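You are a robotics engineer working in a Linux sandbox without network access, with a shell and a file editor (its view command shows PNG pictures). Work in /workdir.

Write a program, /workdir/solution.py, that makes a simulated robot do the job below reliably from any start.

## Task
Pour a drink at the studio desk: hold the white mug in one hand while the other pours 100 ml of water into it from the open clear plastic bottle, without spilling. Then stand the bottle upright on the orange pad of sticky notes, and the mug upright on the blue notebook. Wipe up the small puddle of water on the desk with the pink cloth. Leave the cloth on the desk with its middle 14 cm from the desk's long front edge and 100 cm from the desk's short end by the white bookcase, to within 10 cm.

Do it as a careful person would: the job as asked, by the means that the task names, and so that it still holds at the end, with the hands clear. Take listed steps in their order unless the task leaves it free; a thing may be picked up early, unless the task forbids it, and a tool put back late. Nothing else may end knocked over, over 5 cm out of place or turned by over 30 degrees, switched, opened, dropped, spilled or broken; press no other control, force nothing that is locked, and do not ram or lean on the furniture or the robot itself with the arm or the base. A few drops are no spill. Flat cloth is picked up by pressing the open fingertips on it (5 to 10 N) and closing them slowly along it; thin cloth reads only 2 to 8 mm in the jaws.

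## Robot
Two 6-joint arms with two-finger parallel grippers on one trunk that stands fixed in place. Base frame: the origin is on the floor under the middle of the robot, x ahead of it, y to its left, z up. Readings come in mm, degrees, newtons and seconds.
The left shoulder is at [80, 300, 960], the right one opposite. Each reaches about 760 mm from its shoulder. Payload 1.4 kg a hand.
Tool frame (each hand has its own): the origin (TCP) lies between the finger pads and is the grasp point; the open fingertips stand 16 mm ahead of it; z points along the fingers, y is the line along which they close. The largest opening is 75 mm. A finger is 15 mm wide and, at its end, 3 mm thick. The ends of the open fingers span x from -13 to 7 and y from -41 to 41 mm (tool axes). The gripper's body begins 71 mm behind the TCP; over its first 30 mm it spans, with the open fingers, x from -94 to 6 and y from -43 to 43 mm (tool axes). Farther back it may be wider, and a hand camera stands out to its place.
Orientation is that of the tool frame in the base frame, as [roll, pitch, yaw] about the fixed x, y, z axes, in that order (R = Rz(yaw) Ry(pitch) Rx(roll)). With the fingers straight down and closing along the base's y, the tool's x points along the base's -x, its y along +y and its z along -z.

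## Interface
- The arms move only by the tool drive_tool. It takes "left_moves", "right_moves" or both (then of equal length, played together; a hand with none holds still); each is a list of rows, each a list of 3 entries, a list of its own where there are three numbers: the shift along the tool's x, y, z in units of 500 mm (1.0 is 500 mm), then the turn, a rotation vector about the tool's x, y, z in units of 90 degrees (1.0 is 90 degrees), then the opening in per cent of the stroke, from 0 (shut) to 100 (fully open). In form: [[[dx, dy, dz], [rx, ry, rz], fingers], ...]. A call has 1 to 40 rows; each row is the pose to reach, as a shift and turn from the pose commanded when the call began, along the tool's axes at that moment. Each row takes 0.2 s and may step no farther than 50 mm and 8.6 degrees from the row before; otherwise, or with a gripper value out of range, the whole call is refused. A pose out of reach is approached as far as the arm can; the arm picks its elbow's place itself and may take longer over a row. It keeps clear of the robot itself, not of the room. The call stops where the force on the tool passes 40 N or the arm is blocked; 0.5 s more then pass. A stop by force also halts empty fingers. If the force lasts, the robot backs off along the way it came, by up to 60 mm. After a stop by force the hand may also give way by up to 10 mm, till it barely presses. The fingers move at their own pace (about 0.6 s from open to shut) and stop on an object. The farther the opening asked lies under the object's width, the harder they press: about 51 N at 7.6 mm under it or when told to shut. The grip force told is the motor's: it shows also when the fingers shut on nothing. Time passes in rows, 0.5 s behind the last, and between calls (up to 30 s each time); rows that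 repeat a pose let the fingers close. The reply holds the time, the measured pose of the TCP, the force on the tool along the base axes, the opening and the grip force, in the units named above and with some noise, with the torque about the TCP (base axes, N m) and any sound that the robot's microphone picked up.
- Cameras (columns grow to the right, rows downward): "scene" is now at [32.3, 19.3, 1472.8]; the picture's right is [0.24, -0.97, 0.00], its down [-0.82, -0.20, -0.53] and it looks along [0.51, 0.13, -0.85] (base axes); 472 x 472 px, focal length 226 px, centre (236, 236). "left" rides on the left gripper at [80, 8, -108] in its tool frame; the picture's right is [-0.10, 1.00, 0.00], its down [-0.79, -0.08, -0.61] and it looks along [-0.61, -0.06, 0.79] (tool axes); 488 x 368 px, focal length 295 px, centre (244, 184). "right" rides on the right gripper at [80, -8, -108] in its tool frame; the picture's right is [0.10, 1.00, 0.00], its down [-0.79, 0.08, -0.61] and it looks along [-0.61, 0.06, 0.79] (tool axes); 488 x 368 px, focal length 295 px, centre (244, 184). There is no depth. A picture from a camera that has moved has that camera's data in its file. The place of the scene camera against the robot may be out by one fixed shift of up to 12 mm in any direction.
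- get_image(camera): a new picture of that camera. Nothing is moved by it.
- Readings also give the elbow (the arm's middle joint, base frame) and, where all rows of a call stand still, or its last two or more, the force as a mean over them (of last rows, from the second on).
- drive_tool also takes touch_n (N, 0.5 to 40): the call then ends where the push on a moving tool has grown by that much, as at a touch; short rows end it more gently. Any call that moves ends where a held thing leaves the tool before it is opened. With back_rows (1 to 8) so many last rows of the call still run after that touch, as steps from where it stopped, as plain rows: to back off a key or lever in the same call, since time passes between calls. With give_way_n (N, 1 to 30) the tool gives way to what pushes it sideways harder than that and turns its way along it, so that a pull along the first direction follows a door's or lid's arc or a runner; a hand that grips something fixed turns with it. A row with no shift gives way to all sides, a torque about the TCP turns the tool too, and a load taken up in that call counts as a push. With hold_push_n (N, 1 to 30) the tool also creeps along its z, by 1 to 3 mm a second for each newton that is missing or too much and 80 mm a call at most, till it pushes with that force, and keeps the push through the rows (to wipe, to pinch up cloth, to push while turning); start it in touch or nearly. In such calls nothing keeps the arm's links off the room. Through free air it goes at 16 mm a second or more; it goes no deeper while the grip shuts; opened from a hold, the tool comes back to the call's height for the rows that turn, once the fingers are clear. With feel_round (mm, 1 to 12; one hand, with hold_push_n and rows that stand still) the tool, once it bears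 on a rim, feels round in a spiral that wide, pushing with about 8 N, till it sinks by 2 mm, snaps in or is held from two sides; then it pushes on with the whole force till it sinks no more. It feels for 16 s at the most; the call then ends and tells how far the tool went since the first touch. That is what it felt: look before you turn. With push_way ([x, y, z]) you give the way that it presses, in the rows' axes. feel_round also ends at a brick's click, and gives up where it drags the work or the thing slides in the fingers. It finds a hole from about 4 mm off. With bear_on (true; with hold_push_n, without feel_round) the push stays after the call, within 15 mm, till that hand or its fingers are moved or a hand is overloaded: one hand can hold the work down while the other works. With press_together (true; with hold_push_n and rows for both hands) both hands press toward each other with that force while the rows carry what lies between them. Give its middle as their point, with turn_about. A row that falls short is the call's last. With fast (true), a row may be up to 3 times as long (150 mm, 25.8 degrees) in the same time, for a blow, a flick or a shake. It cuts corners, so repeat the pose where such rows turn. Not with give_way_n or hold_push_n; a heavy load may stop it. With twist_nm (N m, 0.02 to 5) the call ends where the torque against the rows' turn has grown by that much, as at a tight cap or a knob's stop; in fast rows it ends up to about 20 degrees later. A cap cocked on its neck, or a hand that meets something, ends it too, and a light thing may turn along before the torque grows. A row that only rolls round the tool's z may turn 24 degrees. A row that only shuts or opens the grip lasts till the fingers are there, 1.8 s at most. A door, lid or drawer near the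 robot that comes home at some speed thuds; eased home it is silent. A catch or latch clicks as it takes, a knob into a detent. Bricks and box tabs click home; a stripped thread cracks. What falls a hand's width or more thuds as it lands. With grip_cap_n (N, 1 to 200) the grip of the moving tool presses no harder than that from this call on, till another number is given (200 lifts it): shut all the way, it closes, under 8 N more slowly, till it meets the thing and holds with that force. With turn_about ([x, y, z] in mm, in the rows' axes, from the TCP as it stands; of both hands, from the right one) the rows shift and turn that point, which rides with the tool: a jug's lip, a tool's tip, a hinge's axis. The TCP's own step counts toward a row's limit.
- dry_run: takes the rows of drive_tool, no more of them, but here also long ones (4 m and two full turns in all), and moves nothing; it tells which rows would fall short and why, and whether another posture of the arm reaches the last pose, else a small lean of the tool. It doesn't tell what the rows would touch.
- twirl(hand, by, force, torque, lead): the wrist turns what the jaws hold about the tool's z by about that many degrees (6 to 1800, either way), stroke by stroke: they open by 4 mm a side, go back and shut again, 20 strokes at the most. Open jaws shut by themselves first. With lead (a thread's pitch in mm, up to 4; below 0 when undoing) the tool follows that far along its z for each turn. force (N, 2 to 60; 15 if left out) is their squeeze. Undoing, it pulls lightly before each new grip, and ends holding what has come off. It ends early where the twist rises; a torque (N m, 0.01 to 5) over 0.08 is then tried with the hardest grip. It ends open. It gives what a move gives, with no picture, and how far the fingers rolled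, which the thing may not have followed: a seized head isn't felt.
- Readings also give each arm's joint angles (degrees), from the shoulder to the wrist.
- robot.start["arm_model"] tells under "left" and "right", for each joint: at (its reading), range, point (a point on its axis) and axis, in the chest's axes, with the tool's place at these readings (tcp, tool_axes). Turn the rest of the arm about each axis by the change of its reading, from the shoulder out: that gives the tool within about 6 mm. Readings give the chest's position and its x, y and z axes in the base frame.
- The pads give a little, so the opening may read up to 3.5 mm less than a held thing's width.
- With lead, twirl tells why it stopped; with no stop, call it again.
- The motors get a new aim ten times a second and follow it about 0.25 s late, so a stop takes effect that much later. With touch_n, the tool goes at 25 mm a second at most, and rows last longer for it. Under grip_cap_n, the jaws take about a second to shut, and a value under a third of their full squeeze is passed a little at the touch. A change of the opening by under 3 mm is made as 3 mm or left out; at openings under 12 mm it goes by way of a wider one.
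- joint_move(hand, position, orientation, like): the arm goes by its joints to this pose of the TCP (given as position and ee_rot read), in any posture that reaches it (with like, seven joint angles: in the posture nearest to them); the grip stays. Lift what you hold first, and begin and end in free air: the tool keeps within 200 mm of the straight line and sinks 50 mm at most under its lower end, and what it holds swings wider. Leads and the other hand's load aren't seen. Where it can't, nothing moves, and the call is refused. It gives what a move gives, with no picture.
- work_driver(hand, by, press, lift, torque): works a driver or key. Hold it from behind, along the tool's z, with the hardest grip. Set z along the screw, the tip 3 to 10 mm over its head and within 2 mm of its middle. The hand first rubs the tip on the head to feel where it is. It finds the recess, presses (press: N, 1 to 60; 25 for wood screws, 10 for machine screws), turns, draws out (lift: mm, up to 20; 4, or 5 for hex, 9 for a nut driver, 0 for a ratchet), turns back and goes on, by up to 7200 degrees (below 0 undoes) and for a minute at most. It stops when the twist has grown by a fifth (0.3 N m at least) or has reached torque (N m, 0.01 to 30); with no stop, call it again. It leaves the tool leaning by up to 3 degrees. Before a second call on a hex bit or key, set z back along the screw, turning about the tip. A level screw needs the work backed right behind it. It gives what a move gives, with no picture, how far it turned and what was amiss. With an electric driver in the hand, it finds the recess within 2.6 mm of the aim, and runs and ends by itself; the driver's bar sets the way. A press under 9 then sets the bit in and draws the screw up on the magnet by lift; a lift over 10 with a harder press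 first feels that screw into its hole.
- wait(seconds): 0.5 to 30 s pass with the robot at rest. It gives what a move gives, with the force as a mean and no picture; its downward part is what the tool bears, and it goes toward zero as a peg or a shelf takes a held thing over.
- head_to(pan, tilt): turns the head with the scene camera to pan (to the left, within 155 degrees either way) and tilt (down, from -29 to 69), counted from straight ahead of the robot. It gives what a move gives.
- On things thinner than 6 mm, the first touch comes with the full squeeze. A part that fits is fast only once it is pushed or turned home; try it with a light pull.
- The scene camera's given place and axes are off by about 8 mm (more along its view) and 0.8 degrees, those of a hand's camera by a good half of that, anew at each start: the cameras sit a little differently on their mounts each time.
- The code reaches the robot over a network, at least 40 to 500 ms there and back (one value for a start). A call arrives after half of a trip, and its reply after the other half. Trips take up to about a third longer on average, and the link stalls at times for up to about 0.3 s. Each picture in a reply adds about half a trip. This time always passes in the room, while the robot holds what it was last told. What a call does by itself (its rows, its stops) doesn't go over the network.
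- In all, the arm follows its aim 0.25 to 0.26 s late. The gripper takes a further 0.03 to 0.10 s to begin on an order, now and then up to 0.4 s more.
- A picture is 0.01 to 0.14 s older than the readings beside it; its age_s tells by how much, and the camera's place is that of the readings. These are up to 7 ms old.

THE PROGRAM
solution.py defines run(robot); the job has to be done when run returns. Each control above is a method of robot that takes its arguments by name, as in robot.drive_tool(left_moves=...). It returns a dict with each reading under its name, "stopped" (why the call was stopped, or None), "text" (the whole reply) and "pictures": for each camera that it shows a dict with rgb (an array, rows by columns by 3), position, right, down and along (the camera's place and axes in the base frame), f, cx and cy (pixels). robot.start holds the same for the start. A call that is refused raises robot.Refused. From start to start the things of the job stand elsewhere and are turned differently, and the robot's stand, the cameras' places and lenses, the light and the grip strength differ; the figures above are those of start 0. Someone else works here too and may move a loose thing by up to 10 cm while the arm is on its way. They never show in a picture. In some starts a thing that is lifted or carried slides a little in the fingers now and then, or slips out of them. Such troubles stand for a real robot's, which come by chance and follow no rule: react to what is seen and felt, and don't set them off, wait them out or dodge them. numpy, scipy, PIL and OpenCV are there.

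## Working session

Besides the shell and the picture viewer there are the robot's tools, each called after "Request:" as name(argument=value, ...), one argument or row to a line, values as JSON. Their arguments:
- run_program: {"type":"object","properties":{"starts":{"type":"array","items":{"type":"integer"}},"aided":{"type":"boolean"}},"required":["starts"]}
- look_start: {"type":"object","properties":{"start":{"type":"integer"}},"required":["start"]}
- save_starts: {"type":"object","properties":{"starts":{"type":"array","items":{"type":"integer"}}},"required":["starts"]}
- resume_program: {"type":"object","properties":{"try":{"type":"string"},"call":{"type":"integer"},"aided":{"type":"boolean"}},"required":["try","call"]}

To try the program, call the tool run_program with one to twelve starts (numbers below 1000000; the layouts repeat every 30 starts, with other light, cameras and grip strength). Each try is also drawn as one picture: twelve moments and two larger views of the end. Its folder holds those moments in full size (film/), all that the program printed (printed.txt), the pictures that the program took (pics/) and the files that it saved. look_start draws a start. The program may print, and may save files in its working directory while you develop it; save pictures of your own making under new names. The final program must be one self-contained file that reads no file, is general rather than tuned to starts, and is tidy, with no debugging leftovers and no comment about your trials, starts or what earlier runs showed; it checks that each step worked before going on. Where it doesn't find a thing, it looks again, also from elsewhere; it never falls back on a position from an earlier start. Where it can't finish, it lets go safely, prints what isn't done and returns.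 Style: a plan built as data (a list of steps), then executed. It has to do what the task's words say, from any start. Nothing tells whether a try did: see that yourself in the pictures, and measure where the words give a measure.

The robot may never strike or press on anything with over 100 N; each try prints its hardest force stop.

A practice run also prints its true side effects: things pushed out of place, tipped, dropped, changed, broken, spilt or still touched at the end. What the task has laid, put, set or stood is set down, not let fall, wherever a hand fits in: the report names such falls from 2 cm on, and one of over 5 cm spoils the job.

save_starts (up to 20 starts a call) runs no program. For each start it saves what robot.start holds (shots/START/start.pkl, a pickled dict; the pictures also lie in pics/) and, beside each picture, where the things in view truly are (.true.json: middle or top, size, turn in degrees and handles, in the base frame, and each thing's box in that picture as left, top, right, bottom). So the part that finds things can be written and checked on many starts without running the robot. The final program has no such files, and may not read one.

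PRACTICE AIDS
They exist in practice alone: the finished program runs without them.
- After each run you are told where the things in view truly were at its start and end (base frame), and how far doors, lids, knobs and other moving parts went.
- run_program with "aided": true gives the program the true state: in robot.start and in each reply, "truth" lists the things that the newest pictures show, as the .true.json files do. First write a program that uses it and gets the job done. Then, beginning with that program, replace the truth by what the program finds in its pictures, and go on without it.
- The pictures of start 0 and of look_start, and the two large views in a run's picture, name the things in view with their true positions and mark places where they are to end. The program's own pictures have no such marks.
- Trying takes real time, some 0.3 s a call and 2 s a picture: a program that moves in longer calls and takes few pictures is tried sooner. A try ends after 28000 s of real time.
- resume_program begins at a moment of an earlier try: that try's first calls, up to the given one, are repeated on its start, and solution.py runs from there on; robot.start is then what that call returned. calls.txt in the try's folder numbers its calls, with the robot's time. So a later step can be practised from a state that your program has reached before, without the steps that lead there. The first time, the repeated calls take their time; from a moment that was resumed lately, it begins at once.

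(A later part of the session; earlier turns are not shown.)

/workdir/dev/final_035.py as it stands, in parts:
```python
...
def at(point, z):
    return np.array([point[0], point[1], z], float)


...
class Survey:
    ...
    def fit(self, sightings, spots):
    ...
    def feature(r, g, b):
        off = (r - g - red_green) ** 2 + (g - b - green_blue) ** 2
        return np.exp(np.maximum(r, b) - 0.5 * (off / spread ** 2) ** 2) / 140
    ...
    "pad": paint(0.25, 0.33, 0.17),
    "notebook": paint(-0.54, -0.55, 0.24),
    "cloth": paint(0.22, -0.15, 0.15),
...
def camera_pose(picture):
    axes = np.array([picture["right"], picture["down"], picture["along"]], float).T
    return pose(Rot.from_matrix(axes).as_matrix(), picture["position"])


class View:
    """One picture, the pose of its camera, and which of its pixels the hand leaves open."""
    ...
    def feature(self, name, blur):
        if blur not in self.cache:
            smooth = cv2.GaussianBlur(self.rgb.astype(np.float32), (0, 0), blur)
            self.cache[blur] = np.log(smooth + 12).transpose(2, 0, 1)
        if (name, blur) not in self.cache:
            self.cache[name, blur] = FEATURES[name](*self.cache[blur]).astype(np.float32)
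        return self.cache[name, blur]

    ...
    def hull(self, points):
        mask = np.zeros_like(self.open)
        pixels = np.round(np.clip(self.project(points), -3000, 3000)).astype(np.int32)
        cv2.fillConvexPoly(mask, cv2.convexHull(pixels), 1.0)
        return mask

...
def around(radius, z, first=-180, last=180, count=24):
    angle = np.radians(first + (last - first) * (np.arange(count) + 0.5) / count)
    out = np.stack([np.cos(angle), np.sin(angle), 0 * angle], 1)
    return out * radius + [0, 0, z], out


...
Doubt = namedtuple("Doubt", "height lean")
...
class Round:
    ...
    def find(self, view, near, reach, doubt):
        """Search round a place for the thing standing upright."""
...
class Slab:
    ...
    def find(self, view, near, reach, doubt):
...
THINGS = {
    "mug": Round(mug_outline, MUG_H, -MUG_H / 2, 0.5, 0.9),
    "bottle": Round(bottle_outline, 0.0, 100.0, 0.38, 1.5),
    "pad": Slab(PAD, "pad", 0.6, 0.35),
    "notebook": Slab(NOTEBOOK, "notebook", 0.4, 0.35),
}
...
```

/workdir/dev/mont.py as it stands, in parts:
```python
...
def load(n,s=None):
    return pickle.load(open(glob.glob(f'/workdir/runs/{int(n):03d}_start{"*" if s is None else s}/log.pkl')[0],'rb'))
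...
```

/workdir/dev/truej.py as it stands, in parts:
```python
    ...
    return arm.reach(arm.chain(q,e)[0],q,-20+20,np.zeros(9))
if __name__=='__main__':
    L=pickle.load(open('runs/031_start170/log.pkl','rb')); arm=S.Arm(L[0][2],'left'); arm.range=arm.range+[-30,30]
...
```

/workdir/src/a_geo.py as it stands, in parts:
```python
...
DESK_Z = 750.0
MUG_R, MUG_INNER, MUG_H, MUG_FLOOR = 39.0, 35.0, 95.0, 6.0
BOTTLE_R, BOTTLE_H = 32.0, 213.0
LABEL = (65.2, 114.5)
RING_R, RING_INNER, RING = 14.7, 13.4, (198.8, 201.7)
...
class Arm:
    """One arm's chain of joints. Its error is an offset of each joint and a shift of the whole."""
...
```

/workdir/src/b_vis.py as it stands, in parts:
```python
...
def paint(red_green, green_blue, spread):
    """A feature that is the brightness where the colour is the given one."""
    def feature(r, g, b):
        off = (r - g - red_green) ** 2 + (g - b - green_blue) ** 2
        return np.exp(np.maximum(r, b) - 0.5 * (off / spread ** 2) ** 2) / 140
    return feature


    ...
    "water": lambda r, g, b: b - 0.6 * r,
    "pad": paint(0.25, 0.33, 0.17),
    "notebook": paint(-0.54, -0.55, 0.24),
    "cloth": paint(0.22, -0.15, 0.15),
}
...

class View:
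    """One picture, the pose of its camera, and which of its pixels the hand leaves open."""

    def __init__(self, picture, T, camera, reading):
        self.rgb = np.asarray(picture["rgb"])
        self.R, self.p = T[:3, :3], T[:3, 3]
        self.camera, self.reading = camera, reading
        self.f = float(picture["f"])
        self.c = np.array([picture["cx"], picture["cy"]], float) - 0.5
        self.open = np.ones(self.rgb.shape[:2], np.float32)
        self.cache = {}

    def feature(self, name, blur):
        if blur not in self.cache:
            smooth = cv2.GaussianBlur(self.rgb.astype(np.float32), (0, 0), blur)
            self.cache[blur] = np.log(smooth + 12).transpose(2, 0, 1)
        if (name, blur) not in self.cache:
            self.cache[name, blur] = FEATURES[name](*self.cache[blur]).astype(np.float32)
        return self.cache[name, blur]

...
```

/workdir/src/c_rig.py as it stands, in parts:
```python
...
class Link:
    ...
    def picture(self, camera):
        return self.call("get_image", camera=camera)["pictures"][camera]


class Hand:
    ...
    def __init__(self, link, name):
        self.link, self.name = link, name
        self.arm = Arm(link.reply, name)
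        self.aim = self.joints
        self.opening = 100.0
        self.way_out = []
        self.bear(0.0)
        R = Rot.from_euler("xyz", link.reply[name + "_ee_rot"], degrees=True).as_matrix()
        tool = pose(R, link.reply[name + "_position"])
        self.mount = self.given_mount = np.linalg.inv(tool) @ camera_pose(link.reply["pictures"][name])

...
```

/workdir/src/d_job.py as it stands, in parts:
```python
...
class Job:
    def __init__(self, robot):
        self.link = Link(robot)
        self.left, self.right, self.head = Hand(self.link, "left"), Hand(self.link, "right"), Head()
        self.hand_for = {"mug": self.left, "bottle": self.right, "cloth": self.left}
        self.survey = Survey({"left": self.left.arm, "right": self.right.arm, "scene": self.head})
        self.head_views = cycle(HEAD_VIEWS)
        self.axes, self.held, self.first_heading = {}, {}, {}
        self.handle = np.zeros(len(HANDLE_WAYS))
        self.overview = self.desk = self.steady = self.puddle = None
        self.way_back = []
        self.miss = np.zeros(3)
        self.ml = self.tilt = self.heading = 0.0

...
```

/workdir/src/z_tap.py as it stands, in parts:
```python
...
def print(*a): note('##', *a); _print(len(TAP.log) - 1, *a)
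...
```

View /workdir/m186.png

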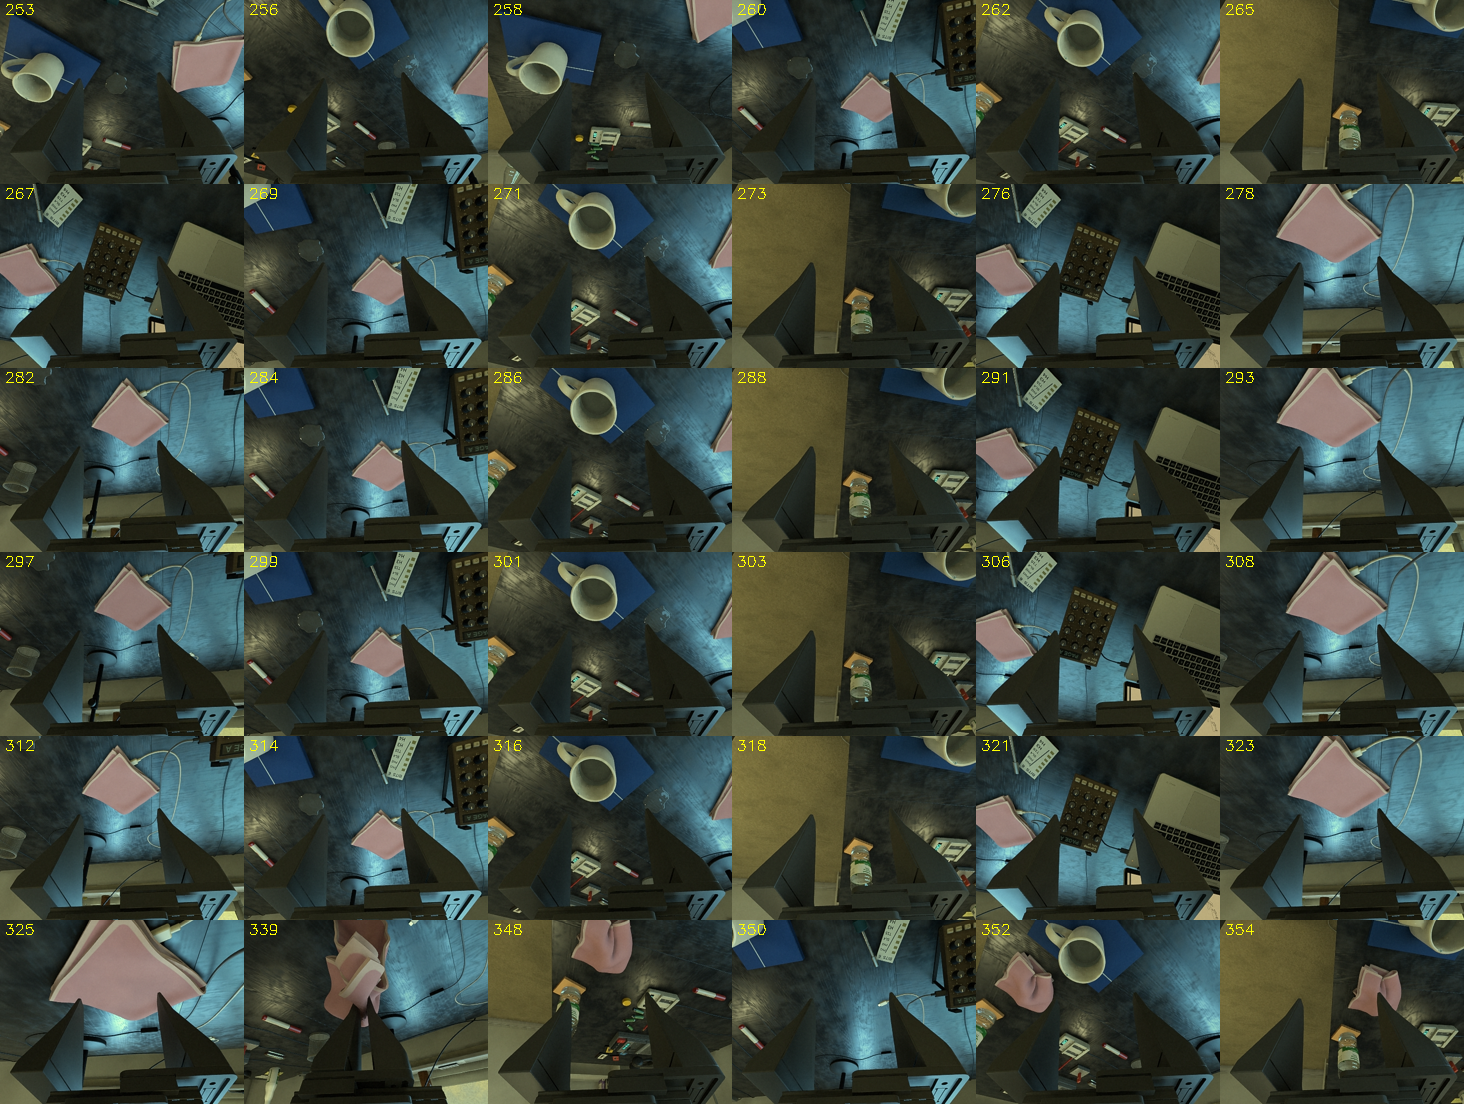

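```bash
cd /workdir && cat dev/u.py | head -60; ls runs | wc -l; ls shots | wc -l; cat > dev/casts.py <<'E'
import sys, glob, json, importlib.util, numpy as np, cv2, pickle
from PIL import Image
spec=importlib.util.spec_from_file_location('s','dev/final_035.py'); S=importlib.util.module_from_spec(spec); spec.loader.exec_module(S)
def view(f):
    p=json.load(open(f)); p['rgb']=np.array(Image.open(f[:-4]+'png').convert('RGB'))
    return S.View(p,S.camera_pose(p),'left',None)
out={}
for d in sorted(glob.glob('runs/0[23]*_start*')):
    fs=sorted(glob.glob(d+'/pics/*_left.json'),key=lambda f:int(f.split('/')[-1].split('_')[0]))
    if len(fs)<40: continue
    rows=[]
    for f in fs[-12:] if '186' not in d else [f for f in fs if int(f.split('/')[-1][:3]) in (260,278,282,323,325,339,348,352,354)]:
        v=view(f); L=np.log(cv2.GaussianBlur(v.rgb.astype(np.float32),(0,0),1.0)+12); r,g,b=L.transpose(2,0,1)
        m=((r-g)>0.06)&((g-b)<0.2)&((r-g)>(g-b)+0.05)&(r>np.log(70))
        n,lab,st,_=cv2.connectedComponentsWithStats(m.astype(np.uint8))
        if n<2: continue
        k=1+np.argmax(st[1:,4])
        if st[k,4]<3000: continue
        mm=lab==k
        rows.append((np.median((r-g)[mm]),np.median((g-b)[mm]),np.median(np.exp(r[mm])),np.median(v.feature('cloth',1.0)[mm])))
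    if rows:
        a=np.array(rows); out[d]=a
        print(d[5:],len(a),'rg %.2f..%.2f gb %.2f..%.2f R %.0f..%.0f feat %.2f..%.2f'%tuple(np.c_[a.min(0),a.max(0)].ravel()))
E
python3 dev/casts.py
```

```text
import sys,json,time,pickle,glob; sys.path.insert(0,'/workdir/dev')
from mont import load,mont,lab,rect
for _f in sorted(glob.glob('/workdir/src/[a-y]_*.py')): exec(compile(open(_f).read(),_f,'exec'))
np.set_printoptions(precision=1, suppress=True, linewidth=200)
def truth(L,i):
    T={}
    for _,_,r in L[:i+1]:
        for t in r.get('truth') or []: T[t['name']]=t
    return T
def shot(s):
    T={}
    for c in ['left','right','scene']:
        for t in json.load(open(f'/workdir/shots/{s}/pics/000_{c}.true.json'))['things']: T[t['name']]=t
    return pickle.load(open(f'/workdir/shots/{s}/start.pkl','rb')),T
def raw(p,c='scene'): return View(p,camera_pose(p),c,camera_pose(p))
def mug_axis(t): return at(t['centre'], 0) - 19 * toward(t['yaw'])
def dots(im,v,P,k,col=(0,0,255),r=16):
    for u in np.clip(v.project(np.asarray(P,float)),-1e4,1e4): cv2.circle(im,tuple(np.round(((u+.5)*k-.5)*16).astype(int)),r,col,-1,cv2.LINE_AA,4)
def show(im,v,shape,R,c,k,col=(0,0,255)):
    for P,*_ in shape.parts: dots(im,v,P@R.T+c,k,col)
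def show_fit(im,v,name,fit,k):
    th=THINGS[name]; show(im,v,th.shape if hasattr(th,'shape') else th.outline(seen_from(v,fit.centre,fit.axes[:,2])),fit.axes,fit.centre,k)
def big(v,k): return cv2.resize(v.rgb[:,:,::-1],None,fx=k,fy=k,interpolation=cv2.INTER_CUBIC)
def crop(im,u,k,w,h):
    M=np.float32([[1,0,w/2-u[0]*k],[0,1,h/2-u[1]*k]]); return cv2.warpAffine(im,np.round(M),(w,h))
136
40
021_start61 5 rg 0.22..0.23 gb -0.16..-0.15 R 164..190 feat 1.16..1.35
021_start70 9 rg 0.19..0.26 gb -0.13..-0.04 R 175..207 feat 0.67..1.47
021_start72 6 rg 0.15..0.16 gb -0.17..-0.16 R 170..204 feat 1.20..1.44
021_start74 11 rg 0.18..0.28 gb -0.17..-0.07 R 160..203 feat 0.93..1.44
021_start75 8 rg 0.24..0.29 gb -0.13..-0.04 R 161..213 feat 0.61..1.51
021_start76 11 rg 0.18..0.26 gb -0.17..-0.09 R 142..187 feat 0.92..1.33
021_start77 10 rg 0.17..0.27 gb -0.14..-0.06 R 173..211 feat 1.02..1.50
021_start79 8 rg 0.21..0.26 gb -0.16..-0.08 R 144..168 feat 0.89..1.20
021_start84 7 rg 0.21..0.28 gb -0.15..-0.05 R 151..175 feat 0.76..1.24
021_start87 11 rg 0.17..0.24 gb -0.15..-0.11 R 137..219 feat 0.90..1.55
021_start88 8 rg 0.20..0.24 gb -0.15..-0.10 R 144..185 feat 0.95..1.31
021_start89 7 rg 0.18..0.23 gb -0.17..-0.08 R 159..206 feat 0.90..1.47
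022_start61 5 rg 0.22..0.23 gb -0.16..-0.15 R 185..209 feat 1.30..1.48
022_start72 9 rg 0.15..0.22 gb -0.17..-0.09 R 155..205 feat 0.97..1.44
023_start102 8 rg 0.22..0.28 gb -0.16..-0.08 R 150..195 feat 0.83..1.38
023_start108 11 rg 0.21..0.26 gb -0.16..-0.05 R 146..196 feat 0.62..1.39
023_start111 7 rg 0.21..0.27 gb -0.15..-0.02 R 163..225 feat 0.49..1.61
023_start114 7 rg 0.18..0.23 gb -0.18..-0.06 R 146..199 feat 0.73..1.42
023_start120 7 rg 0.21..0.26 gb -0.16..-0.06 R 137..168 feat 0.66..1.20
023_start91 7 rg 0.25..0.29 gb -0.16..-0.04 R 139..177 feat 0.52..1.26
023_start92 10 rg 0.19..0.25 gb -0.14..-0.04 R 149..206 feat 0.62..1.45
023_start93 11 rg 0.16..0.24 gb -0.19..-0.07 R 148..206 feat 0.82..1.46
023_start94 8 rg 0.18..0.23 gb -0.18..-0.07 R 128..199 feat 0.63..1.41
023_start96 10 rg 0.20..0.29 gb -0.14..-0.01 R 152..195 feat 0.43..1.39
023_start97 8 rg 0.24..0.30 gb -0.16..-0.06 R 128..164 feat 0.64..1.17
024_start110 8 rg 0.22..0.26 gb -0.17..-0.06 R 146..176 feat 0.70..1.25
025_start123 11 rg 0.18..0.25 gb -0.16..-0.07 R 136..183 feat 0.73..1.30
025_start125 8 rg 0.16..0.25 gb -0.19..-0.10 R 162..217 feat 1.12..1.55
025_start128 7 rg 0.20..0.26 gb -0.14..-0.05 R 147..171 feat 0.72..1.21
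025_start129 7 rg 0.18..0.24 gb -0.21..-0.12 R 130..161 feat 0.85..1.15
025_start131 7 rg 0.19..0.24 gb -0.14..-0.02 R 161..213 feat 0.48..1.52
025_start133 11 rg 0.16..0.26 gb -0.16..-0.08 R 154..210 feat 0.98..1.48
025_start140 8 rg 0.23..0.28 gb -0.15..-0.04 R 153..210 feat 0.60..1.49
025_start142 7 rg 0.21..0.25 gb -0.13..-0.06 R 160..210 feat 0.89..1.49
025_start143 11 rg 0.18..0.29 gb -0.12..-0.02 R 147..192 feat 0.60..1.36
025_start145 11 rg 0.16..0.26 gb -0.16..-0.07 R 142..185 feat 0.92..1.31
025_start149 7 rg 0.18..0.25 gb -0.18..-0.10 R 146..175 feat 0.91..1.25
026_start123 11 rg 0.18..0.24 gb -0.16..-0.05 R 138..180 feat 0.66..1.27
026_start146 7 rg 0.21..0.26 gb -0.19..-0.09 R 117..158 feat 0.72..1.12
026_start149 7 rg 0.18..0.25 gb -0.18..-0.10 R 131..167 feat 0.80..1.19
027_start146 7 rg 0.20..0.26 gb -0.19..-0.09 R 134..155 feat 0.85..1.10
028_start150 7 rg 0.17..0.20 gb -0.18..-0.14 R 162..214 feat 1.11..1.52
028_start151 7 rg 0.08..0.19 gb -0.23..-0.11 R 122..172 feat 0.66..0.98
028_start152 10 rg 0.16..0.23 gb -0.19..-0.07 R 131..188 feat 0.65..1.31
028_start153 11 rg 0.13..0.20 gb -0.22..-0.12 R 151..204 feat 0.94..1.42
028_start154 7 rg 0.16..0.25 gb -0.18..-0.08 R 111..163 feat 0.59..1.16
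028_start155 11 rg 0.19..0.29 gb -0.16..-0.06 R 140..185 feat 0.81..1.31
028_start156 10 rg 0.18..0.25 gb -0.18..-0.05 R 104..159 feat 0.48..1.13
028_start157 11 rg 0.19..0.27 gb -0.16..-0.08 R 155..190 feat 0.98..1.34
028_start158 7 rg 0.23..0.26 gb -0.16..-0.08 R 169..214 feat 0.92..1.53
028_start159 7 rg 0.18..0.22 gb -0.14..-0.08 R 173..218 feat 1.02..1.55
028_start160 7 rg 0.21..0.28 gb -0.14..-0.04 R 160..216 feat 0.57..1.54
028_start161 6 rg 0.25..0.29 gb -0.13..-0.03 R 179..220 feat 0.65..1.56
030_start162 9 rg 0.20..0.26 gb -0.19..-0.06 R 138..180 feat 0.63..1.28
030_start163 11 rg 0.14..0.23 gb -0.18..-0.09 R 127..166 feat 0.88..1.18
030_start164 8 rg 0.16..0.24 gb -0.19..-0.10 R 136..175 feat 0.95..1.25
030_start165 10 rg 0.14..0.24 gb -0.15..-0.01 R 150..178 feat 0.49..1.24
030_start166 11 rg 0.15..0.25 gb -0.18..-0.08 R 157..186 feat 1.08..1.32
030_start167 10 rg 0.16..0.23 gb -0.16..-0.09 R 172..211 feat 1.14..1.48
030_start168 11 rg 0.17..0.25 gb -0.18..-0.07 R 169..221 feat 0.91..1.56
030_start169 8 rg 0.22..0.27 gb -0.15..-0.08 R 143..192 feat 0.89..1.37
034_start164 8 rg 0.16..0.24 gb -0.19..-0.08 R 127..173 feat 0.87..1.23
034_start170 8 rg 0.18..0.22 gb -0.14..-0.02 R 160..209 feat 0.59..1.49
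035_start171 8 rg 0.18..0.26 gb -0.13..-0.02 R 141..185 feat 0.38..1.31
035_start172 7 rg 0.21..0.27 gb -0.17..-0.10 R 151..172 feat 0.93..1.22
035_start173 9 rg 0.14..0.26 gb -0.21..-0.09 R 131..181 feat 0.87..1.30
035_start174 7 rg 0.21..0.29 gb -0.14..-0.03 R 151..190 feat 0.49..1.35
035_start175 11 rg 0.16..0.25 gb -0.17..-0.09 R 140..189 feat 0.93..1.33
035_start176 7 rg 0.22..0.29 gb -0.16..-0.07 R 155..200 feat 0.78..1.43
035_start177 11 rg 0.18..0.27 gb -0.14..0.02 R 151..187 feat 0.26..1.33
035_start178 8 rg 0.27..0.31 gb -0.12..-0.02 R 160..194 feat 0.45..1.36
035_start179 7 rg 0.19..0.26 gb -0.17..-0.11 R 164..201 feat 1.05..1.43
035_start187 8 rg 0.15..0.22 gb -0.17..-0.09 R 156..195 feat 1.06..1.38
035_start191 7 rg 0.16..0.22 gb -0.17..-0.05 R 164..215 feat 0.79..1.53
035_start193 11 rg 0.23..0.34 gb -0.13..0.01 R 123..154 feat 0.17..1.09
036_start180 7 rg 0.15..0.20 gb -0.19..-0.14 R 146..180 feat 1.00..1.28
036_start181 7 rg 0.17..0.25 gb -0.15..-0.02 R 148..210 feat 0.57..1.50
036_start182 10 rg 0.22..0.29 gb -0.14..-0.02 R 128..195 feat 0.33..1.38
036_start183 11 rg 0.17..0.24 gb -0.16..-0.06 R 140..198 feat 0.72..1.41
036_start184 9 rg 0.19..0.25 gb -0.14..-0.02 R 154..209 feat 0.43..1.49
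036_start185 11 rg 0.20..0.31 gb -0.15..-0.02 R 156..205 feat 0.52..1.46
036_start186 9 rg 0.16..0.24 gb 0.03..0.11 R 139..172 feat 0.01..0.26
036_start188 7 rg 0.13..0.18 gb -0.18..-0.12 R 155..176 feat 0.99..1.22
036_start189 7 rg 0.21..0.26 gb -0.15..-0.05 R 143..188 feat 0.63..1.34
036_start190 10 rg 0.19..0.25 gb -0.19..-0.11 R 175..222 feat 0.99..1.57
036_start198 11 rg 0.13..0.21 gb -0.19..-0.10 R 130..182 feat 0.85..1.29
036_start200 8 rg 0.19..0.25 gb -0.18..-0.06 R 148..192 feat 0.74..1.36
```

```bash
cd /workdir && nproc && cat > dev/casts2.py <<'E'
import sys, glob, json, importlib.util, numpy as np, cv2, pickle
from PIL import Image
from multiprocessing import Pool
spec=importlib.util.spec_from_file_location('s','dev/final_035.py'); S=importlib.util.module_from_spec(spec); spec.loader.exec_module(S)
cv2.setNumThreads(1)
def view(f,cam):
    p=json.load(open(f)); p['rgb']=np.array(Image.open(f[:-4]+'png').convert('RGB'))
    return S.View(p,S.camera_pose(p),cam,None)
def pics(d,cam): return sorted(glob.glob(d+f'/pics/*_{cam}.json'),key=lambda f:int(f.split('/')[-1].split('_')[0]))
def colour(v,pts):
    px=v.rgb[v.hull(pts)>0].astype(float)
    return np.median(px,0) if len(px)>10 else None
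def mugpts(c): return c+np.vstack([S.around(30,z)[0] for z in (-5,-85)])
def slabpts(name,fit):
    h=np.array(S.THINGS[name].size[:2])/2*0.8
    return fit.centre+np.array([(a*h[0],b*h[1],0) for a in(-1,1) for b in(-1,1)])@fit.axes.T
def one(d):
    if len(pics(d,'left'))<10 or '027' in d[:9] or '029' in d[:9]: return None
    R={}
    sc=[f for f in pics(d,'scene') if not f.split('/')[-1].startswith('000')]
    if not sc: return None
    v=view(sc[0],'scene'); P={}
    for n in ('mug','pad','notebook'):
        th=S.THINGS[n]; fit=th.find(v,S.at(S.WORK_AREA,750+th.origin),450,S.Doubt(2,1)); P[n]=fit.centre
        R.setdefault(('scene',n),[]).append((fit.score,colour(v,mugpts(fit.centre) if n=='mug' else slabpts(n,fit)),sc[0],fit.centre,fit.axes))
    for cam,names in (('right',('mug','pad')),('left',('mug',))):
        for f in [f for f in pics(d,cam) if not f.split('/')[-1].startswith('000')][1:4]:
            v=view(f,cam)
            for n in names:
                th=S.THINGS[n]; fit=th.find(v,P[n],60,S.Doubt(12,4))
                R.setdefault((cam,n),[]).append((fit.score,colour(v,mugpts(fit.centre) if n=='mug' else slabpts(n,fit)),f,fit.centre,fit.axes))
    rows=[]
    for f in pics(d,'left')[-12:] if '186' not in d else [f for f in pics(d,'left') if int(f.split('/')[-1][:3]) in (260,278,282,323,325,339,348,352,354)]:
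        v=view(f,'left'); r,g,b=np.log(cv2.GaussianBlur(v.rgb.astype(np.float32),(0,0),1.0)+12).transpose(2,0,1)
        m=((r-g)>0.06)&((g-b)<0.2)&((r-g)>(g-b)+0.05)&(r>np.log(70))
        n,lab,st,_=cv2.connectedComponentsWithStats(m.astype(np.uint8))
        if n>1 and st[1:,4].max()>3000: rows.append((1,np.median(v.rgb[lab==1+np.argmax(st[1:,4])],0),f,None,None))
    R['left','cloth']=rows
    return d,R
if __name__=='__main__':
    with Pool(4) as p: res=dict(r for r in p.map(one,sorted(glob.glob('runs/0[23]*_start*'))) if r)
    pickle.dump(res,open('casts2.pkl','wb'))
E
time OMP_NUM_THREADS=1 OPENBLAS_NUM_THREADS=1 python3 dev/casts2.py
```

```text
2
real	5m56.388s
user	11m23.144s
sys	0m14.777s
```

```bash
cd /workdir && cat > dev/casts3.py <<'E'
import pickle,numpy as np
np.set_printoptions(precision=3,suppress=True,linewidth=200)
res=pickle.load(open('casts2.pkl','rb'))
def ch(c): l=np.log(c+12); return np.array([l[0]-l[1],l[1]-l[2]])
def mean(R,k,least):
    a=[ch(r[1]) for r in R.get(k,[]) if r[0]>least and r[1] is not None]
    return np.mean(a,0) if a else np.full(2,np.nan)
least={'mug':.5,'pad':.5,'notebook':.5,'cloth':0}
keys=[('scene','mug'),('scene','pad'),('scene','notebook'),('right','mug'),('right','pad'),('left','mug'),('left','cloth')]
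D=list(res); A={k:np.array([mean(res[d],k,least[k[1]]) for d in D]) for k in keys}
for k in keys:
    a=A[k]; m=A[k[0],'mug']
    print(k,'n',np.isfinite(a[:,0]).sum(),'mean',np.nanmean(a,0),'sd',np.nanstd(a,0),'min',np.nanmin(a,0),'max',np.nanmax(a,0),'| minus mug sd',np.nanstd(a-m,0),'ptp',np.nanmax(a-m,0)-np.nanmin(a-m,0))
    sc=np.array([max([r[0] for r in res[d].get(k,[])] or [np.nan]) for d in D]); print('    scores',np.sort(sc)[:6],np.nanmedian(sc))
for d in D:
    if d[-3:] in('186','193','151','177','182'): print(d,{k:A[k][D.index(d)] for k in keys})
print(np.nanmedian([[r[1] for r in res[d]['left','mug']][0] for d in D],0))
E
python3 dev/casts3.py
```

```text
('scene', 'mug') n 90 mean [0.013 0.138] sd [0.026 0.024] min [-0.052  0.086] max [0.104 0.194] | minus mug sd [0. 0.] ptp [0. 0.]
    scores [0.665 0.727 0.745 0.754 0.764 0.765] 0.8519620299339294
('scene', 'pad') n 89 mean [0.249 0.373] sd [0.027 0.042] min [0.164 0.198] max [0.337 0.443] | minus mug sd [0.017 0.04 ] ptp [0.117 0.258]
    scores [0.488 0.513 0.533 0.566 0.569 0.569] 0.8322212994098663
('scene', 'notebook') n 90 mean [-0.535 -0.556] sd [0.03  0.027] min [-0.613 -0.618] max [-0.412 -0.476] | minus mug sd [0.016 0.014] ptp [0.066 0.074]
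    scores [0.657 0.671 0.673 0.674 0.684 0.691] 0.8015474379062653
('right', 'mug') n 86 mean [0.023 0.14 ] sd [0.027 0.033] min [-0.043  0.074] max [0.103 0.225] | minus mug sd [0. 0.] ptp [0. 0.]
    scores [0.347 0.412 0.415 0.441 0.522 0.524] 0.8203699290752411
('right', 'pad') n 90 mean [0.248 0.369] sd [0.027 0.034] min [0.18  0.297] max [0.328 0.447] | minus mug sd [0.012 0.028] ptp [0.063 0.148]
    scores [0.604 0.618 0.622 0.661 0.663 0.685] 0.865782767534256
('left', 'mug') n 90 mean [-0.008  0.101] sd [0.032 0.04 ] min [-0.113  0.02 ] max [0.073 0.342] | minus mug sd [0. 0.] ptp [0. 0.]
    scores [0.873 0.915 0.922 0.942 0.945 0.948] 1.0483161807060242
('left', 'cloth') n 86 mean [ 0.208 -0.141] sd [0.029 0.032] min [ 0.108 -0.206] max [0.279 0.065] | minus mug sd [0.012 0.019] ptp [0.056 0.089]
    scores [1. 1. 1. 1. 1. 1.] 1.0
runs/028_start151 {('scene', 'mug'): array([0.009, 0.132]), ('scene', 'pad'): array([0.24 , 0.383]), ('scene', 'notebook'): array([-0.545, -0.562]), ('right', 'mug'): array([0.003, 0.166]), ('right', 'pad'): array([0.242, 0.389]), ('left', 'mug'): array([-0.113,  0.049]), ('left', 'cloth'): array([ 0.108, -0.206])}
runs/035_start177 {('scene', 'mug'): array([0.017, 0.164]), ('scene', 'pad'): array([0.254, 0.198]), ('scene', 'notebook'): array([-0.515, -0.516]), ('right', 'mug'): array([0.041, 0.184]), ('right', 'pad'): array([0.251, 0.389]), ('left', 'mug'): array([-0.011,  0.114]), ('left', 'cloth'): array([ 0.212, -0.122])}
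runs/035_start193 {('scene', 'mug'): array([0.01 , 0.146]), ('scene', 'pad'): array([0.254, 0.399]), ('scene', 'notebook'): array([-0.532, -0.52 ]), ('right', 'mug'): array([0.054, 0.163]), ('right', 'pad'): array([0.265, 0.354]), ('left', 'mug'): array([0.033, 0.123]), ('left', 'cloth'): array([ 0.267, -0.111])}
runs/036_start182 {('scene', 'mug'): array([0.  , 0.14]), ('scene', 'pad'): array([0.264, 0.415]), ('scene', 'notebook'): array([-0.56 , -0.547]), ('right', 'mug'): array([0.063, 0.156]), ('right', 'pad'): array([0.293, 0.407]), ('left', 'mug'): array([0.036, 0.107]), ('left', 'cloth'): array([ 0.244, -0.124])}
runs/036_start186 {('scene', 'mug'): array([0.054, 0.148]), ('scene', 'pad'): array([0.27 , 0.377]), ('scene', 'notebook'): array([-0.525, -0.533]), ('right', 'mug'): array([0.031, 0.155]), ('right', 'pad'): array([0.228, 0.305]), ('left', 'mug'): array([-0.027,  0.342]), ('left', 'cloth'): array([0.19 , 0.065])}
[113.5  117.5  112.75]
```

```bash
cd /workdir; grep -n "View(" src/*.py dev/u.py; grep -n "def sight_round" -A22 src/d_job.py; grep -n "class Head" -A18 src/a_geo.py; cat src/z_tap.py
```

```text
src/a_geo.py:180:        return View(picture, self.chain(given, self.error)[0], "scene", given)
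src/c_rig.py:62:        view = View(picture, self.arm.tool(joints) @ self.mount, self.name, joints)
src/d_job.py:158:        views = [View(picture, camera_pose(picture), hand.name, None) for picture in pictures]
dev/u.py:15:def raw(p,c='scene'): return View(p,camera_pose(p),c,camera_pose(p))
74:    def sight_round(self, view, name, reach):
75-        """Look for the standing mug or bottle, and take it into the survey."""
76-        thing, near = THINGS[name], self.survey.place(name)
77-        fit = thing.find(view, at(near, self.footing(near) + thing.origin), reach, self.doubt(view.camera))
78-        keep("sight", name=name, fit=tuple(fit), T=pose(view.R, view.p), camera=view.camera)
79-        if fit.score < thing.least:
80-            note("no", name, view.camera, fit.score)
81-            return False
82-        spot = self.survey.spot_of.get(name)
83-        level = self.footing(fit.centre) + thing.origin
84-        self.survey.add(name, view, fit.centre, fit.axes[:, 2], level, 30.0 if view.camera == "scene" else thing.lean)
85-        if name == "mug":
86-            self.handle = handle_evidence(view, fit.centre) + self.handle * (self.survey.spot_of[name] == spot)
87-        note(name, view.camera, fit.score, fit.centre - self.survey.place(name), self.survey.place(name)[:2], "NEW" * (self.survey.spot_of[name] != spot))
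88-        return True
89-
90-    def sight_flat(self, view, name, reach):
91-        """Look for the pad or the notebook. A view that shows only part of it just tells whether it has been moved."""
92-        thing, near = THINGS[name], at(self.survey.place(name), DESK_Z + THINGS[name].origin)
93-        view = view.without(placed(self.pose_of(other), body) for other, body in BODIES.items())
94-        fit = thing.find(view, near, reach, self.doubt(view.camera))
95-        keep("sight", name=name, fit=tuple(fit), T=pose(view.R, view.p), camera=view.camera)
96-        note(name, view.camera, fit.score, fit.centre - near)
171:class Head:
172-    """The scene camera. Its error is a turn on its mount and a shift."""
173-
174-    def __init__(self):
175-        self.error = np.zeros(6)
176-        self.prior = np.diag(1 / np.array([0.6, 0.6, 0.6, 9, 9, 9]))
177-
178-    def view_of(self, picture):
179-        given = camera_pose(picture)
180-        return View(picture, self.chain(given, self.error)[0], "scene", given)
181-
182-    def chain(self, given, error):
183-        T = pose(given[:3, :3] @ turn(error[:3]), given[:3, 3] + error[3:])
184-        return T, np.tile(T[:3, 3], (3, 1)), T[:3, :3].T
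185-
186-
187-Sighting = namedtuple("Sighting", "camera reading centre axis weights lean spot")
188-
189-


# ---- dev only
import pickle, time, traceback
np.set_printoptions(precision=1, suppress=True, linewidth=200)
class Tap:
    def __init__(s, robot):
        s.rb = robot; s.start = robot.start; s.Refused = robot.Refused; s.log = [('start', None, robot.start)]; s.notes = []; s.lines = []
    def __getattr__(s, name):
        def f(**kw):
            r = getattr(s.rb, name)(**kw); s.log.append((name, kw, r))
            if r.get('stopped') or r.get('sounds'): note('!!', name, r.get('stopped'), r.get('sounds'))
            return r
        return f
TAP = None
def note(*a):
    if TAP: TAP.lines.append(' '.join(str(round(float(x), 2) if isinstance(x, (float, np.floating)) else x) for x in (len(TAP.log) - 1, *a)))
def keep(tag, **kw):
    if TAP: TAP.notes.append((len(TAP.log) - 1, tag, pickle.loads(pickle.dumps(kw))))
def off(name, T):
    for t in TAP.log[-1][2].get('truth') or []:
        if t['name'] == {'bottle': 'water bottle'}.get(name, name):
            c = placed(T, (0, 0, 106.5 if name == 'bottle' else -47.5))
            return f"T{np.array(t['centre']) - (19 * toward(t['yaw']) if name == 'mug' else 0) - c} {t.get('tilt', 0)}/{lean_of(T[:3, 2]):.0f}"
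    return ''
def final_note(job):
    v = job.left.look(); T = job.left.arm.tool(v.reading) @ job.held['mug']; f = THINGS['mug'].refine(v, T[:3, 3], T[:3, 2], 3, 2)
    R = upright(f.axes[:, 2]); v.p = f.centre + R @ (v.p - f.centre); v.R = R @ v.R
    h, c = water_level(v, pose(np.eye(3), f.centre)); note('FINAL', (h - MUG_FLOOR) * ML_PER_MM, c, f.score, off('mug', T))
_run, _print = run, print
def print(*a): note('##', *a); _print(len(TAP.log) - 1, *a)
def run(robot):
    global TAP
    TAP = Tap(robot)
    try: _run(TAP)
    except Exception: _print(traceback.format_exc()[-900:])
    finally:
        pickle.dump(TAP.log, open('log.pkl', 'wb')); pickle.dump(TAP.notes, open('notes.pkl', 'wb')); open('notes.txt', 'w').write('\n'.join(TAP.lines) + '\n')
```

Request:
save_starts(
  starts=[1000,1001,1002,1003,1004,1005,1006,1007,1008,1009,1010,1011,1012,1013,1014,1015,1016,1017,1018,1019],
)

```text
shots/1000: start.pkl, pics/000_scene.true.json, pics/000_right.true.json, pics/000_left.true.json
shots/1001: start.pkl, pics/000_scene.true.json, pics/000_right.true.json, pics/000_left.true.json
shots/1002: start.pkl, pics/000_scene.true.json, pics/000_right.true.json, pics/000_left.true.json
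shots/1003: start.pkl, pics/000_scene.true.json, pics/000_right.true.json, pics/000_left.true.json
shots/1004: start.pkl, pics/000_scene.true.json, pics/000_right.true.json, pics/000_left.true.json
shots/1005: start.pkl, pics/000_scene.true.json, pics/000_right.true.json, pics/000_left.true.json
shots/1006: start.pkl, pics/000_scene.true.json, pics/000_right.true.json, pics/000_left.true.json
shots/1007: start.pkl, pics/000_scene.true.json, pics/000_right.true.json, pics/000_left.true.json
shots/1008: start.pkl, pics/000_scene.true.json, pics/000_right.true.json, pics/000_left.true.json
shots/1009: start.pkl, pics/000_scene.true.json, pics/000_right.true.json, pics/000_left.true.json
shots/1010: start.pkl, pics/000_scene.true.json, pics/000_right.true.json, pics/000_left.true.json
shots/1011: start.pkl, pics/000_scene.true.json, pics/000_right.true.json, pics/000_left.true.json
shots/1012: start.pkl, pics/000_scene.true.json, pics/000_right.true.json, pics/000_left.true.json
shots/1013: start.pkl, pics/000_scene.true.json, pics/000_right.true.json, pics/000_left.true.json
shots/1014: start.pkl, pics/000_scene.true.json, pics/000_right.true.json, pics/000_left.true.json
shots/1015: start.pkl, pics/000_scene.true.json, pics/000_right.true.json, pics/000_left.true.json
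shots/1016: start.pkl, pics/000_scene.true.json, pics/000_right.true.json, pics/000_left.true.json
shots/1017: start.pkl, pics/000_scene.true.json, pics/000_right.true.json, pics/000_left.true.json
shots/1018: start.pkl, pics/000_scene.true.json, pics/000_right.true.json, pics/000_left.true.json
shots/1019: start.pkl, pics/000_scene.true.json, pics/000_right.true.json, pics/000_left.true.json
```

```bash
cd /workdir && cp -r src src_035 && python3 - <<'E'
import re
def sub(f,a,b):
    s=open(f).read(); assert s.count(a)==1,(f,a,s.count(a)); open(f,'w').write(s.replace(a,b))
sub('src/a_geo.py','''        self.prior = np.diag(1 / np.array([0.6, 0.6, 0.6, 9, 9, 9]))
''','''        self.prior = np.diag(1 / np.array([0.6, 0.6, 0.6, 9, 9, 9]))
        self.balance = WhiteBalance()
''')
sub('src/a_geo.py','''self.error)[0], "scene", given)''','''self.error)[0], "scene", given, self.balance.gains)''')
sub('src/a_geo.py','''MUG_FLOOR = 39.0, 35.0, 95.0, 6.0
''','''MUG_FLOOR = 39.0, 35.0, 95.0, 6.0
MUG_COLOUR = np.array([1.01, 1.0, 0.87])
''')
sub('src/b_vis.py','''class View:
    """One picture, the pose of its camera, and which of its pixels the hand leaves open."""

    def __init__(self, picture, T, camera, reading):
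        self.rgb = np.asarray(picture["rgb"])
''','''class WhiteBalance:
    """The gains that take out a camera's colour cast, learnt from its first looks at the white mug."""

    def __init__(self):
        self.whites = []

    @property
    def gains(self):
        return MUG_COLOUR / np.median(self.whites[:3] or [MUG_COLOUR], 0)

    def learn(self, view, rim):
        core = np.vstack([around(MUG_R - 9, z)[0] for z in (-5, 10 - MUG_H)])
        pixels = view.rgb[view.hull(rim + core) * view.open > 0]
        if len(pixels) > 50:
            colour = np.median(pixels, 0) + 1
            self.whites.append(colour / colour[1])


class View:
    """One picture, the pose of its camera, and which of its pixels the hand leaves open."""

    def __init__(self, picture, T, camera, reading, gains=1.0):
        self.rgb, self.gains = np.asarray(picture["rgb"]), np.float32(gains)
''')
sub('src/b_vis.py','np.log(smooth + 12)','np.log(self.gains * smooth + 12)')
sub('src/b_vis.py','paint(0.22, -0.15, 0.15)','paint(0.24, -0.1, 0.15)')
sub('src/b_vis.py','paint(0.25, 0.33, 0.17)','paint(0.24, 0.33, 0.17)')
sub('src/c_rig.py','self.mount, self.name, joints)','self.mount, self.name, joints, self.balance.gains)')
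sub('src/c_rig.py','''        self.arm = Arm(link.reply, name)
''','''        self.arm, self.balance = Arm(link.reply, name), WhiteBalance()
''')
sub('src/d_job.py','''        if name == "mug":
            self.handle = handle_evidence''','''        if name == "mug":
            self.balances[view.camera].learn(view, fit.centre)
            self.handle = handle_evidence''')
sub('src/d_job.py','''        self.head_views = cycle''','''        self.balances = {"left": self.left.balance, "right": self.right.balance, "scene": self.head.balance}
        self.head_views = cycle''')
E
sed -n '/def look_round/,/def holding/p' src/d_job.py
```

```text
    def look_round(self):
        """The bottle may hide the pad from the head; the right camera finds it then."""
        self.park(self.left)
        self.park(self.right)
        pan, tilt = next(self.head_views)
        self.link.call("head_to", pan=pan, tilt=tilt)
        self.overview = self.link.picture("scene")
        if find_desk(self.head.view_of(self.overview))[1] < 0.35:
            raise Trouble("the edges of the desk were not found")
        for name in THINGS:
            if not self.sight(self.head.view_of(self.overview), name, 450) and name != "pad":
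                raise Trouble(f"the {name} was not found")

    def learn_hand(self, name, others):
        """Find a hand's fingers against its camera, and its arm's errors from a few looks at things."""
        hand = self.hand_for[name]
        pictures = [self.link.picture(hand.name)]
        for aside in (-25, 25, 0):
            hand.swing(self.lookout(name, aside))
            pictures.append(self.link.picture(hand.name))
        views = [View(picture, camera_pose(picture), hand.name, None) for picture in pictures]
        shift, score = fit_fingers(views, hand.given_mount)
        if score < 0.25:
            raise Trouble(f"the {hand.name} fingers were not made out")
        hand.mount = shifted(hand.given_mount, -shift)
        found = 0
        for picture in pictures[1:]:
            found += self.sight(hand.view_of(picture), name, 130)
            for other in others:
                self.sight(hand.view_of(picture), other, 35 if other in self.survey.spot_of else 400)
        note("LEARN", hand.name, shift, score, hand.arm.error)
        if found < 2:
            self.locate(name)
            raise Trouble(f"the {name} was seen too seldom")

    def learn_hands(self):
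        self.learn_hand("bottle", ("mug", "pad"))
        if "pad" not in self.axes:
            self.look_round()
            raise Trouble("the pad was not found")
        self.park(self.right)
        self.learn_hand("mug", ("bottle",))
        self.desk = find_desk(self.head.view_of(self.overview))[0]

    # ------------------------------------------------------------ holding mug and bottle

    def holding(self, name, foot, heading):
```

Request:
save_starts(
  starts=[1020,1021,1022,1023,1024,1025,1026,1027,1028,1029,1030,1031,1032,1033,1034,1035,1036,1037,1038,1039],
)

```text
shots/1020: start.pkl, pics/000_scene.true.json, pics/000_right.true.json, pics/000_left.true.json
shots/1021: start.pkl, pics/000_scene.true.json, pics/000_right.true.json, pics/000_left.true.json
shots/1022: start.pkl, pics/000_scene.true.json, pics/000_right.true.json, pics/000_left.true.json
shots/1023: start.pkl, pics/000_scene.true.json, pics/000_right.true.json, pics/000_left.true.json
shots/1024: start.pkl, pics/000_scene.true.json, pics/000_right.true.json, pics/000_left.true.json
shots/1025: start.pkl, pics/000_scene.true.json, pics/000_right.true.json, pics/000_left.true.json
shots/1026: start.pkl, pics/000_scene.true.json, pics/000_right.true.json, pics/000_left.true.json
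shots/1027: start.pkl, pics/000_scene.true.json, pics/000_right.true.json, pics/000_left.true.json
shots/1028: start.pkl, pics/000_scene.true.json, pics/000_right.true.json, pics/000_left.true.json
shots/1029: start.pkl, pics/000_scene.true.json, pics/000_right.true.json, pics/000_left.true.json
shots/1030: start.pkl, pics/000_scene.true.json, pics/000_right.true.json, pics/000_left.true.json
shots/1031: start.pkl, pics/000_scene.true.json, pics/000_right.true.json, pics/000_left.true.json
shots/1032: start.pkl, pics/000_scene.true.json, pics/000_right.true.json, pics/000_left.true.json
shots/1033: start.pkl, pics/000_scene.true.json, pics/000_right.true.json, pics/000_left.true.json
shots/1034: start.pkl, pics/000_scene.true.json, pics/000_right.true.json, pics/000_left.true.json
shots/1035: start.pkl, pics/000_scene.true.json, pics/000_right.true.json, pics/000_left.true.json
shots/1036: start.pkl, pics/000_scene.true.json, pics/000_right.true.json, pics/000_left.true.json
shots/1037: start.pkl, pics/000_scene.true.json, pics/000_right.true.json, pics/000_left.true.json
shots/1038: start.pkl, pics/000_scene.true.json, pics/000_right.true.json, pics/000_left.true.json
shots/1039: start.pkl, pics/000_scene.true.json, pics/000_right.true.json, pics/000_left.true.json
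```

Request:
save_starts(
  starts=[1040,1041,1042,1043,1044,1045,1046,1047,1048,1049,1050,1051,1052,1053,1054,1055,1056,1057,1058,1059],
)

```text
shots/1040: start.pkl, pics/000_scene.true.json, pics/000_right.true.json, pics/000_left.true.json
shots/1041: start.pkl, pics/000_scene.true.json, pics/000_right.true.json, pics/000_left.true.json
shots/1042: start.pkl, pics/000_scene.true.json, pics/000_right.true.json, pics/000_left.true.json
shots/1043: start.pkl, pics/000_scene.true.json, pics/000_right.true.json, pics/000_left.true.json
shots/1044: start.pkl, pics/000_scene.true.json, pics/000_right.true.json, pics/000_left.true.json
shots/1045: start.pkl, pics/000_scene.true.json, pics/000_right.true.json, pics/000_left.true.json
shots/1046: start.pkl, pics/000_scene.true.json, pics/000_right.true.json, pics/000_left.true.json
shots/1047: start.pkl, pics/000_scene.true.json, pics/000_right.true.json, pics/000_left.true.json
shots/1048: start.pkl, pics/000_scene.true.json, pics/000_right.true.json, pics/000_left.true.json
shots/1049: start.pkl, pics/000_scene.true.json, pics/000_right.true.json, pics/000_left.true.json
shots/1050: start.pkl, pics/000_scene.true.json, pics/000_right.true.json, pics/000_left.true.json
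shots/1051: start.pkl, pics/000_scene.true.json, pics/000_right.true.json, pics/000_left.true.json
shots/1052: start.pkl, pics/000_scene.true.json, pics/000_right.true.json, pics/000_left.true.json
shots/1053: start.pkl, pics/000_scene.true.json, pics/000_right.true.json, pics/000_left.true.json
shots/1054: start.pkl, pics/000_scene.true.json, pics/000_right.true.json, pics/000_left.true.json
shots/1055: start.pkl, pics/000_scene.true.json, pics/000_right.true.json, pics/000_left.true.json
shots/1056: start.pkl, pics/000_scene.true.json, pics/000_right.true.json, pics/000_left.true.json
shots/1057: start.pkl, pics/000_scene.true.json, pics/000_right.true.json, pics/000_left.true.json
shots/1058: start.pkl, pics/000_scene.true.json, pics/000_right.true.json, pics/000_left.true.json
shots/1059: start.pkl, pics/000_scene.true.json, pics/000_right.true.json, pics/000_left.true.json
```

Request:
save_starts(
  starts=[1060,1061,1062,1063,1064,1065,1066,1067,1068,1069,1070,1071,1072,1073,1074,1075,1076,1077,1078,1079],
)

```text
shots/1060: start.pkl, pics/000_scene.true.json, pics/000_right.true.json, pics/000_left.true.json
shots/1061: start.pkl, pics/000_scene.true.json, pics/000_right.true.json, pics/000_left.true.json
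shots/1062: start.pkl, pics/000_scene.true.json, pics/000_right.true.json, pics/000_left.true.json
shots/1063: start.pkl, pics/000_scene.true.json, pics/000_right.true.json, pics/000_left.true.json
shots/1064: start.pkl, pics/000_scene.true.json, pics/000_right.true.json, pics/000_left.true.json
shots/1065: start.pkl, pics/000_scene.true.json, pics/000_right.true.json, pics/000_left.true.json
shots/1066: start.pkl, pics/000_scene.true.json, pics/000_right.true.json, pics/000_left.true.json
shots/1067: start.pkl, pics/000_scene.true.json, pics/000_right.true.json, pics/000_left.true.json
shots/1068: start.pkl, pics/000_scene.true.json, pics/000_right.true.json, pics/000_left.true.json
shots/1069: start.pkl, pics/000_scene.true.json, pics/000_right.true.json, pics/000_left.true.json
shots/1070: start.pkl, pics/000_scene.true.json, pics/000_right.true.json, pics/000_left.true.json
shots/1071: start.pkl, pics/000_scene.true.json, pics/000_right.true.json, pics/000_left.true.json
shots/1072: start.pkl, pics/000_scene.true.json, pics/000_right.true.json, pics/000_left.true.json
shots/1073: start.pkl, pics/000_scene.true.json, pics/000_right.true.json, pics/000_left.true.json
shots/1074: start.pkl, pics/000_scene.true.json, pics/000_right.true.json, pics/000_left.true.json
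shots/1075: start.pkl, pics/000_scene.true.json, pics/000_right.true.json, pics/000_left.true.json
shots/1076: start.pkl, pics/000_scene.true.json, pics/000_right.true.json, pics/000_left.true.json
shots/1077: start.pkl, pics/000_scene.true.json, pics/000_right.true.json, pics/000_left.true.json
shots/1078: start.pkl, pics/000_scene.true.json, pics/000_right.true.json, pics/000_left.true.json
shots/1079: start.pkl, pics/000_scene.true.json, pics/000_right.true.json, pics/000_left.true.json
```

Request:
save_starts(
  starts=[1080,1081,1082,1083,1084,1085,1086,1087,1088,1089,1090,1091,1092,1093,1094,1095,1096,1097,1098,1099],
)

```text
shots/1080: start.pkl, pics/000_scene.true.json, pics/000_right.true.json, pics/000_left.true.json
shots/1081: start.pkl, pics/000_scene.true.json, pics/000_right.true.json, pics/000_left.true.json
shots/1082: start.pkl, pics/000_scene.true.json, pics/000_right.true.json, pics/000_left.true.json
shots/1083: start.pkl, pics/000_scene.true.json, pics/000_right.true.json, pics/000_left.true.json
shots/1084: start.pkl, pics/000_scene.true.json, pics/000_right.true.json, pics/000_left.true.json
shots/1085: start.pkl, pics/000_scene.true.json, pics/000_right.true.json, pics/000_left.true.json
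shots/1086: start.pkl, pics/000_scene.true.json, pics/000_right.true.json, pics/000_left.true.json
shots/1087: start.pkl, pics/000_scene.true.json, pics/000_right.true.json, pics/000_left.true.json
shots/1088: start.pkl, pics/000_scene.true.json, pics/000_right.true.json, pics/000_left.true.json
shots/1089: start.pkl, pics/000_scene.true.json, pics/000_right.true.json, pics/000_left.true.json
shots/1090: start.pkl, pics/000_scene.true.json, pics/000_right.true.json, pics/000_left.true.json
shots/1091: start.pkl, pics/000_scene.true.json, pics/000_right.true.json, pics/000_left.true.json
shots/1092: start.pkl, pics/000_scene.true.json, pics/000_right.true.json, pics/000_left.true.json
shots/1093: start.pkl, pics/000_scene.true.json, pics/000_right.true.json, pics/000_left.true.json
shots/1094: start.pkl, pics/000_scene.true.json, pics/000_right.true.json, pics/000_left.true.json
shots/1095: start.pkl, pics/000_scene.true.json, pics/000_right.true.json, pics/000_left.true.json
shots/1096: start.pkl, pics/000_scene.true.json, pics/000_right.true.json, pics/000_left.true.json
shots/1097: start.pkl, pics/000_scene.true.json, pics/000_right.true.json, pics/000_left.true.json
shots/1098: start.pkl, pics/000_scene.true.json, pics/000_right.true.json, pics/000_left.true.json
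shots/1099: start.pkl, pics/000_scene.true.json, pics/000_right.true.json, pics/000_left.true.json
```

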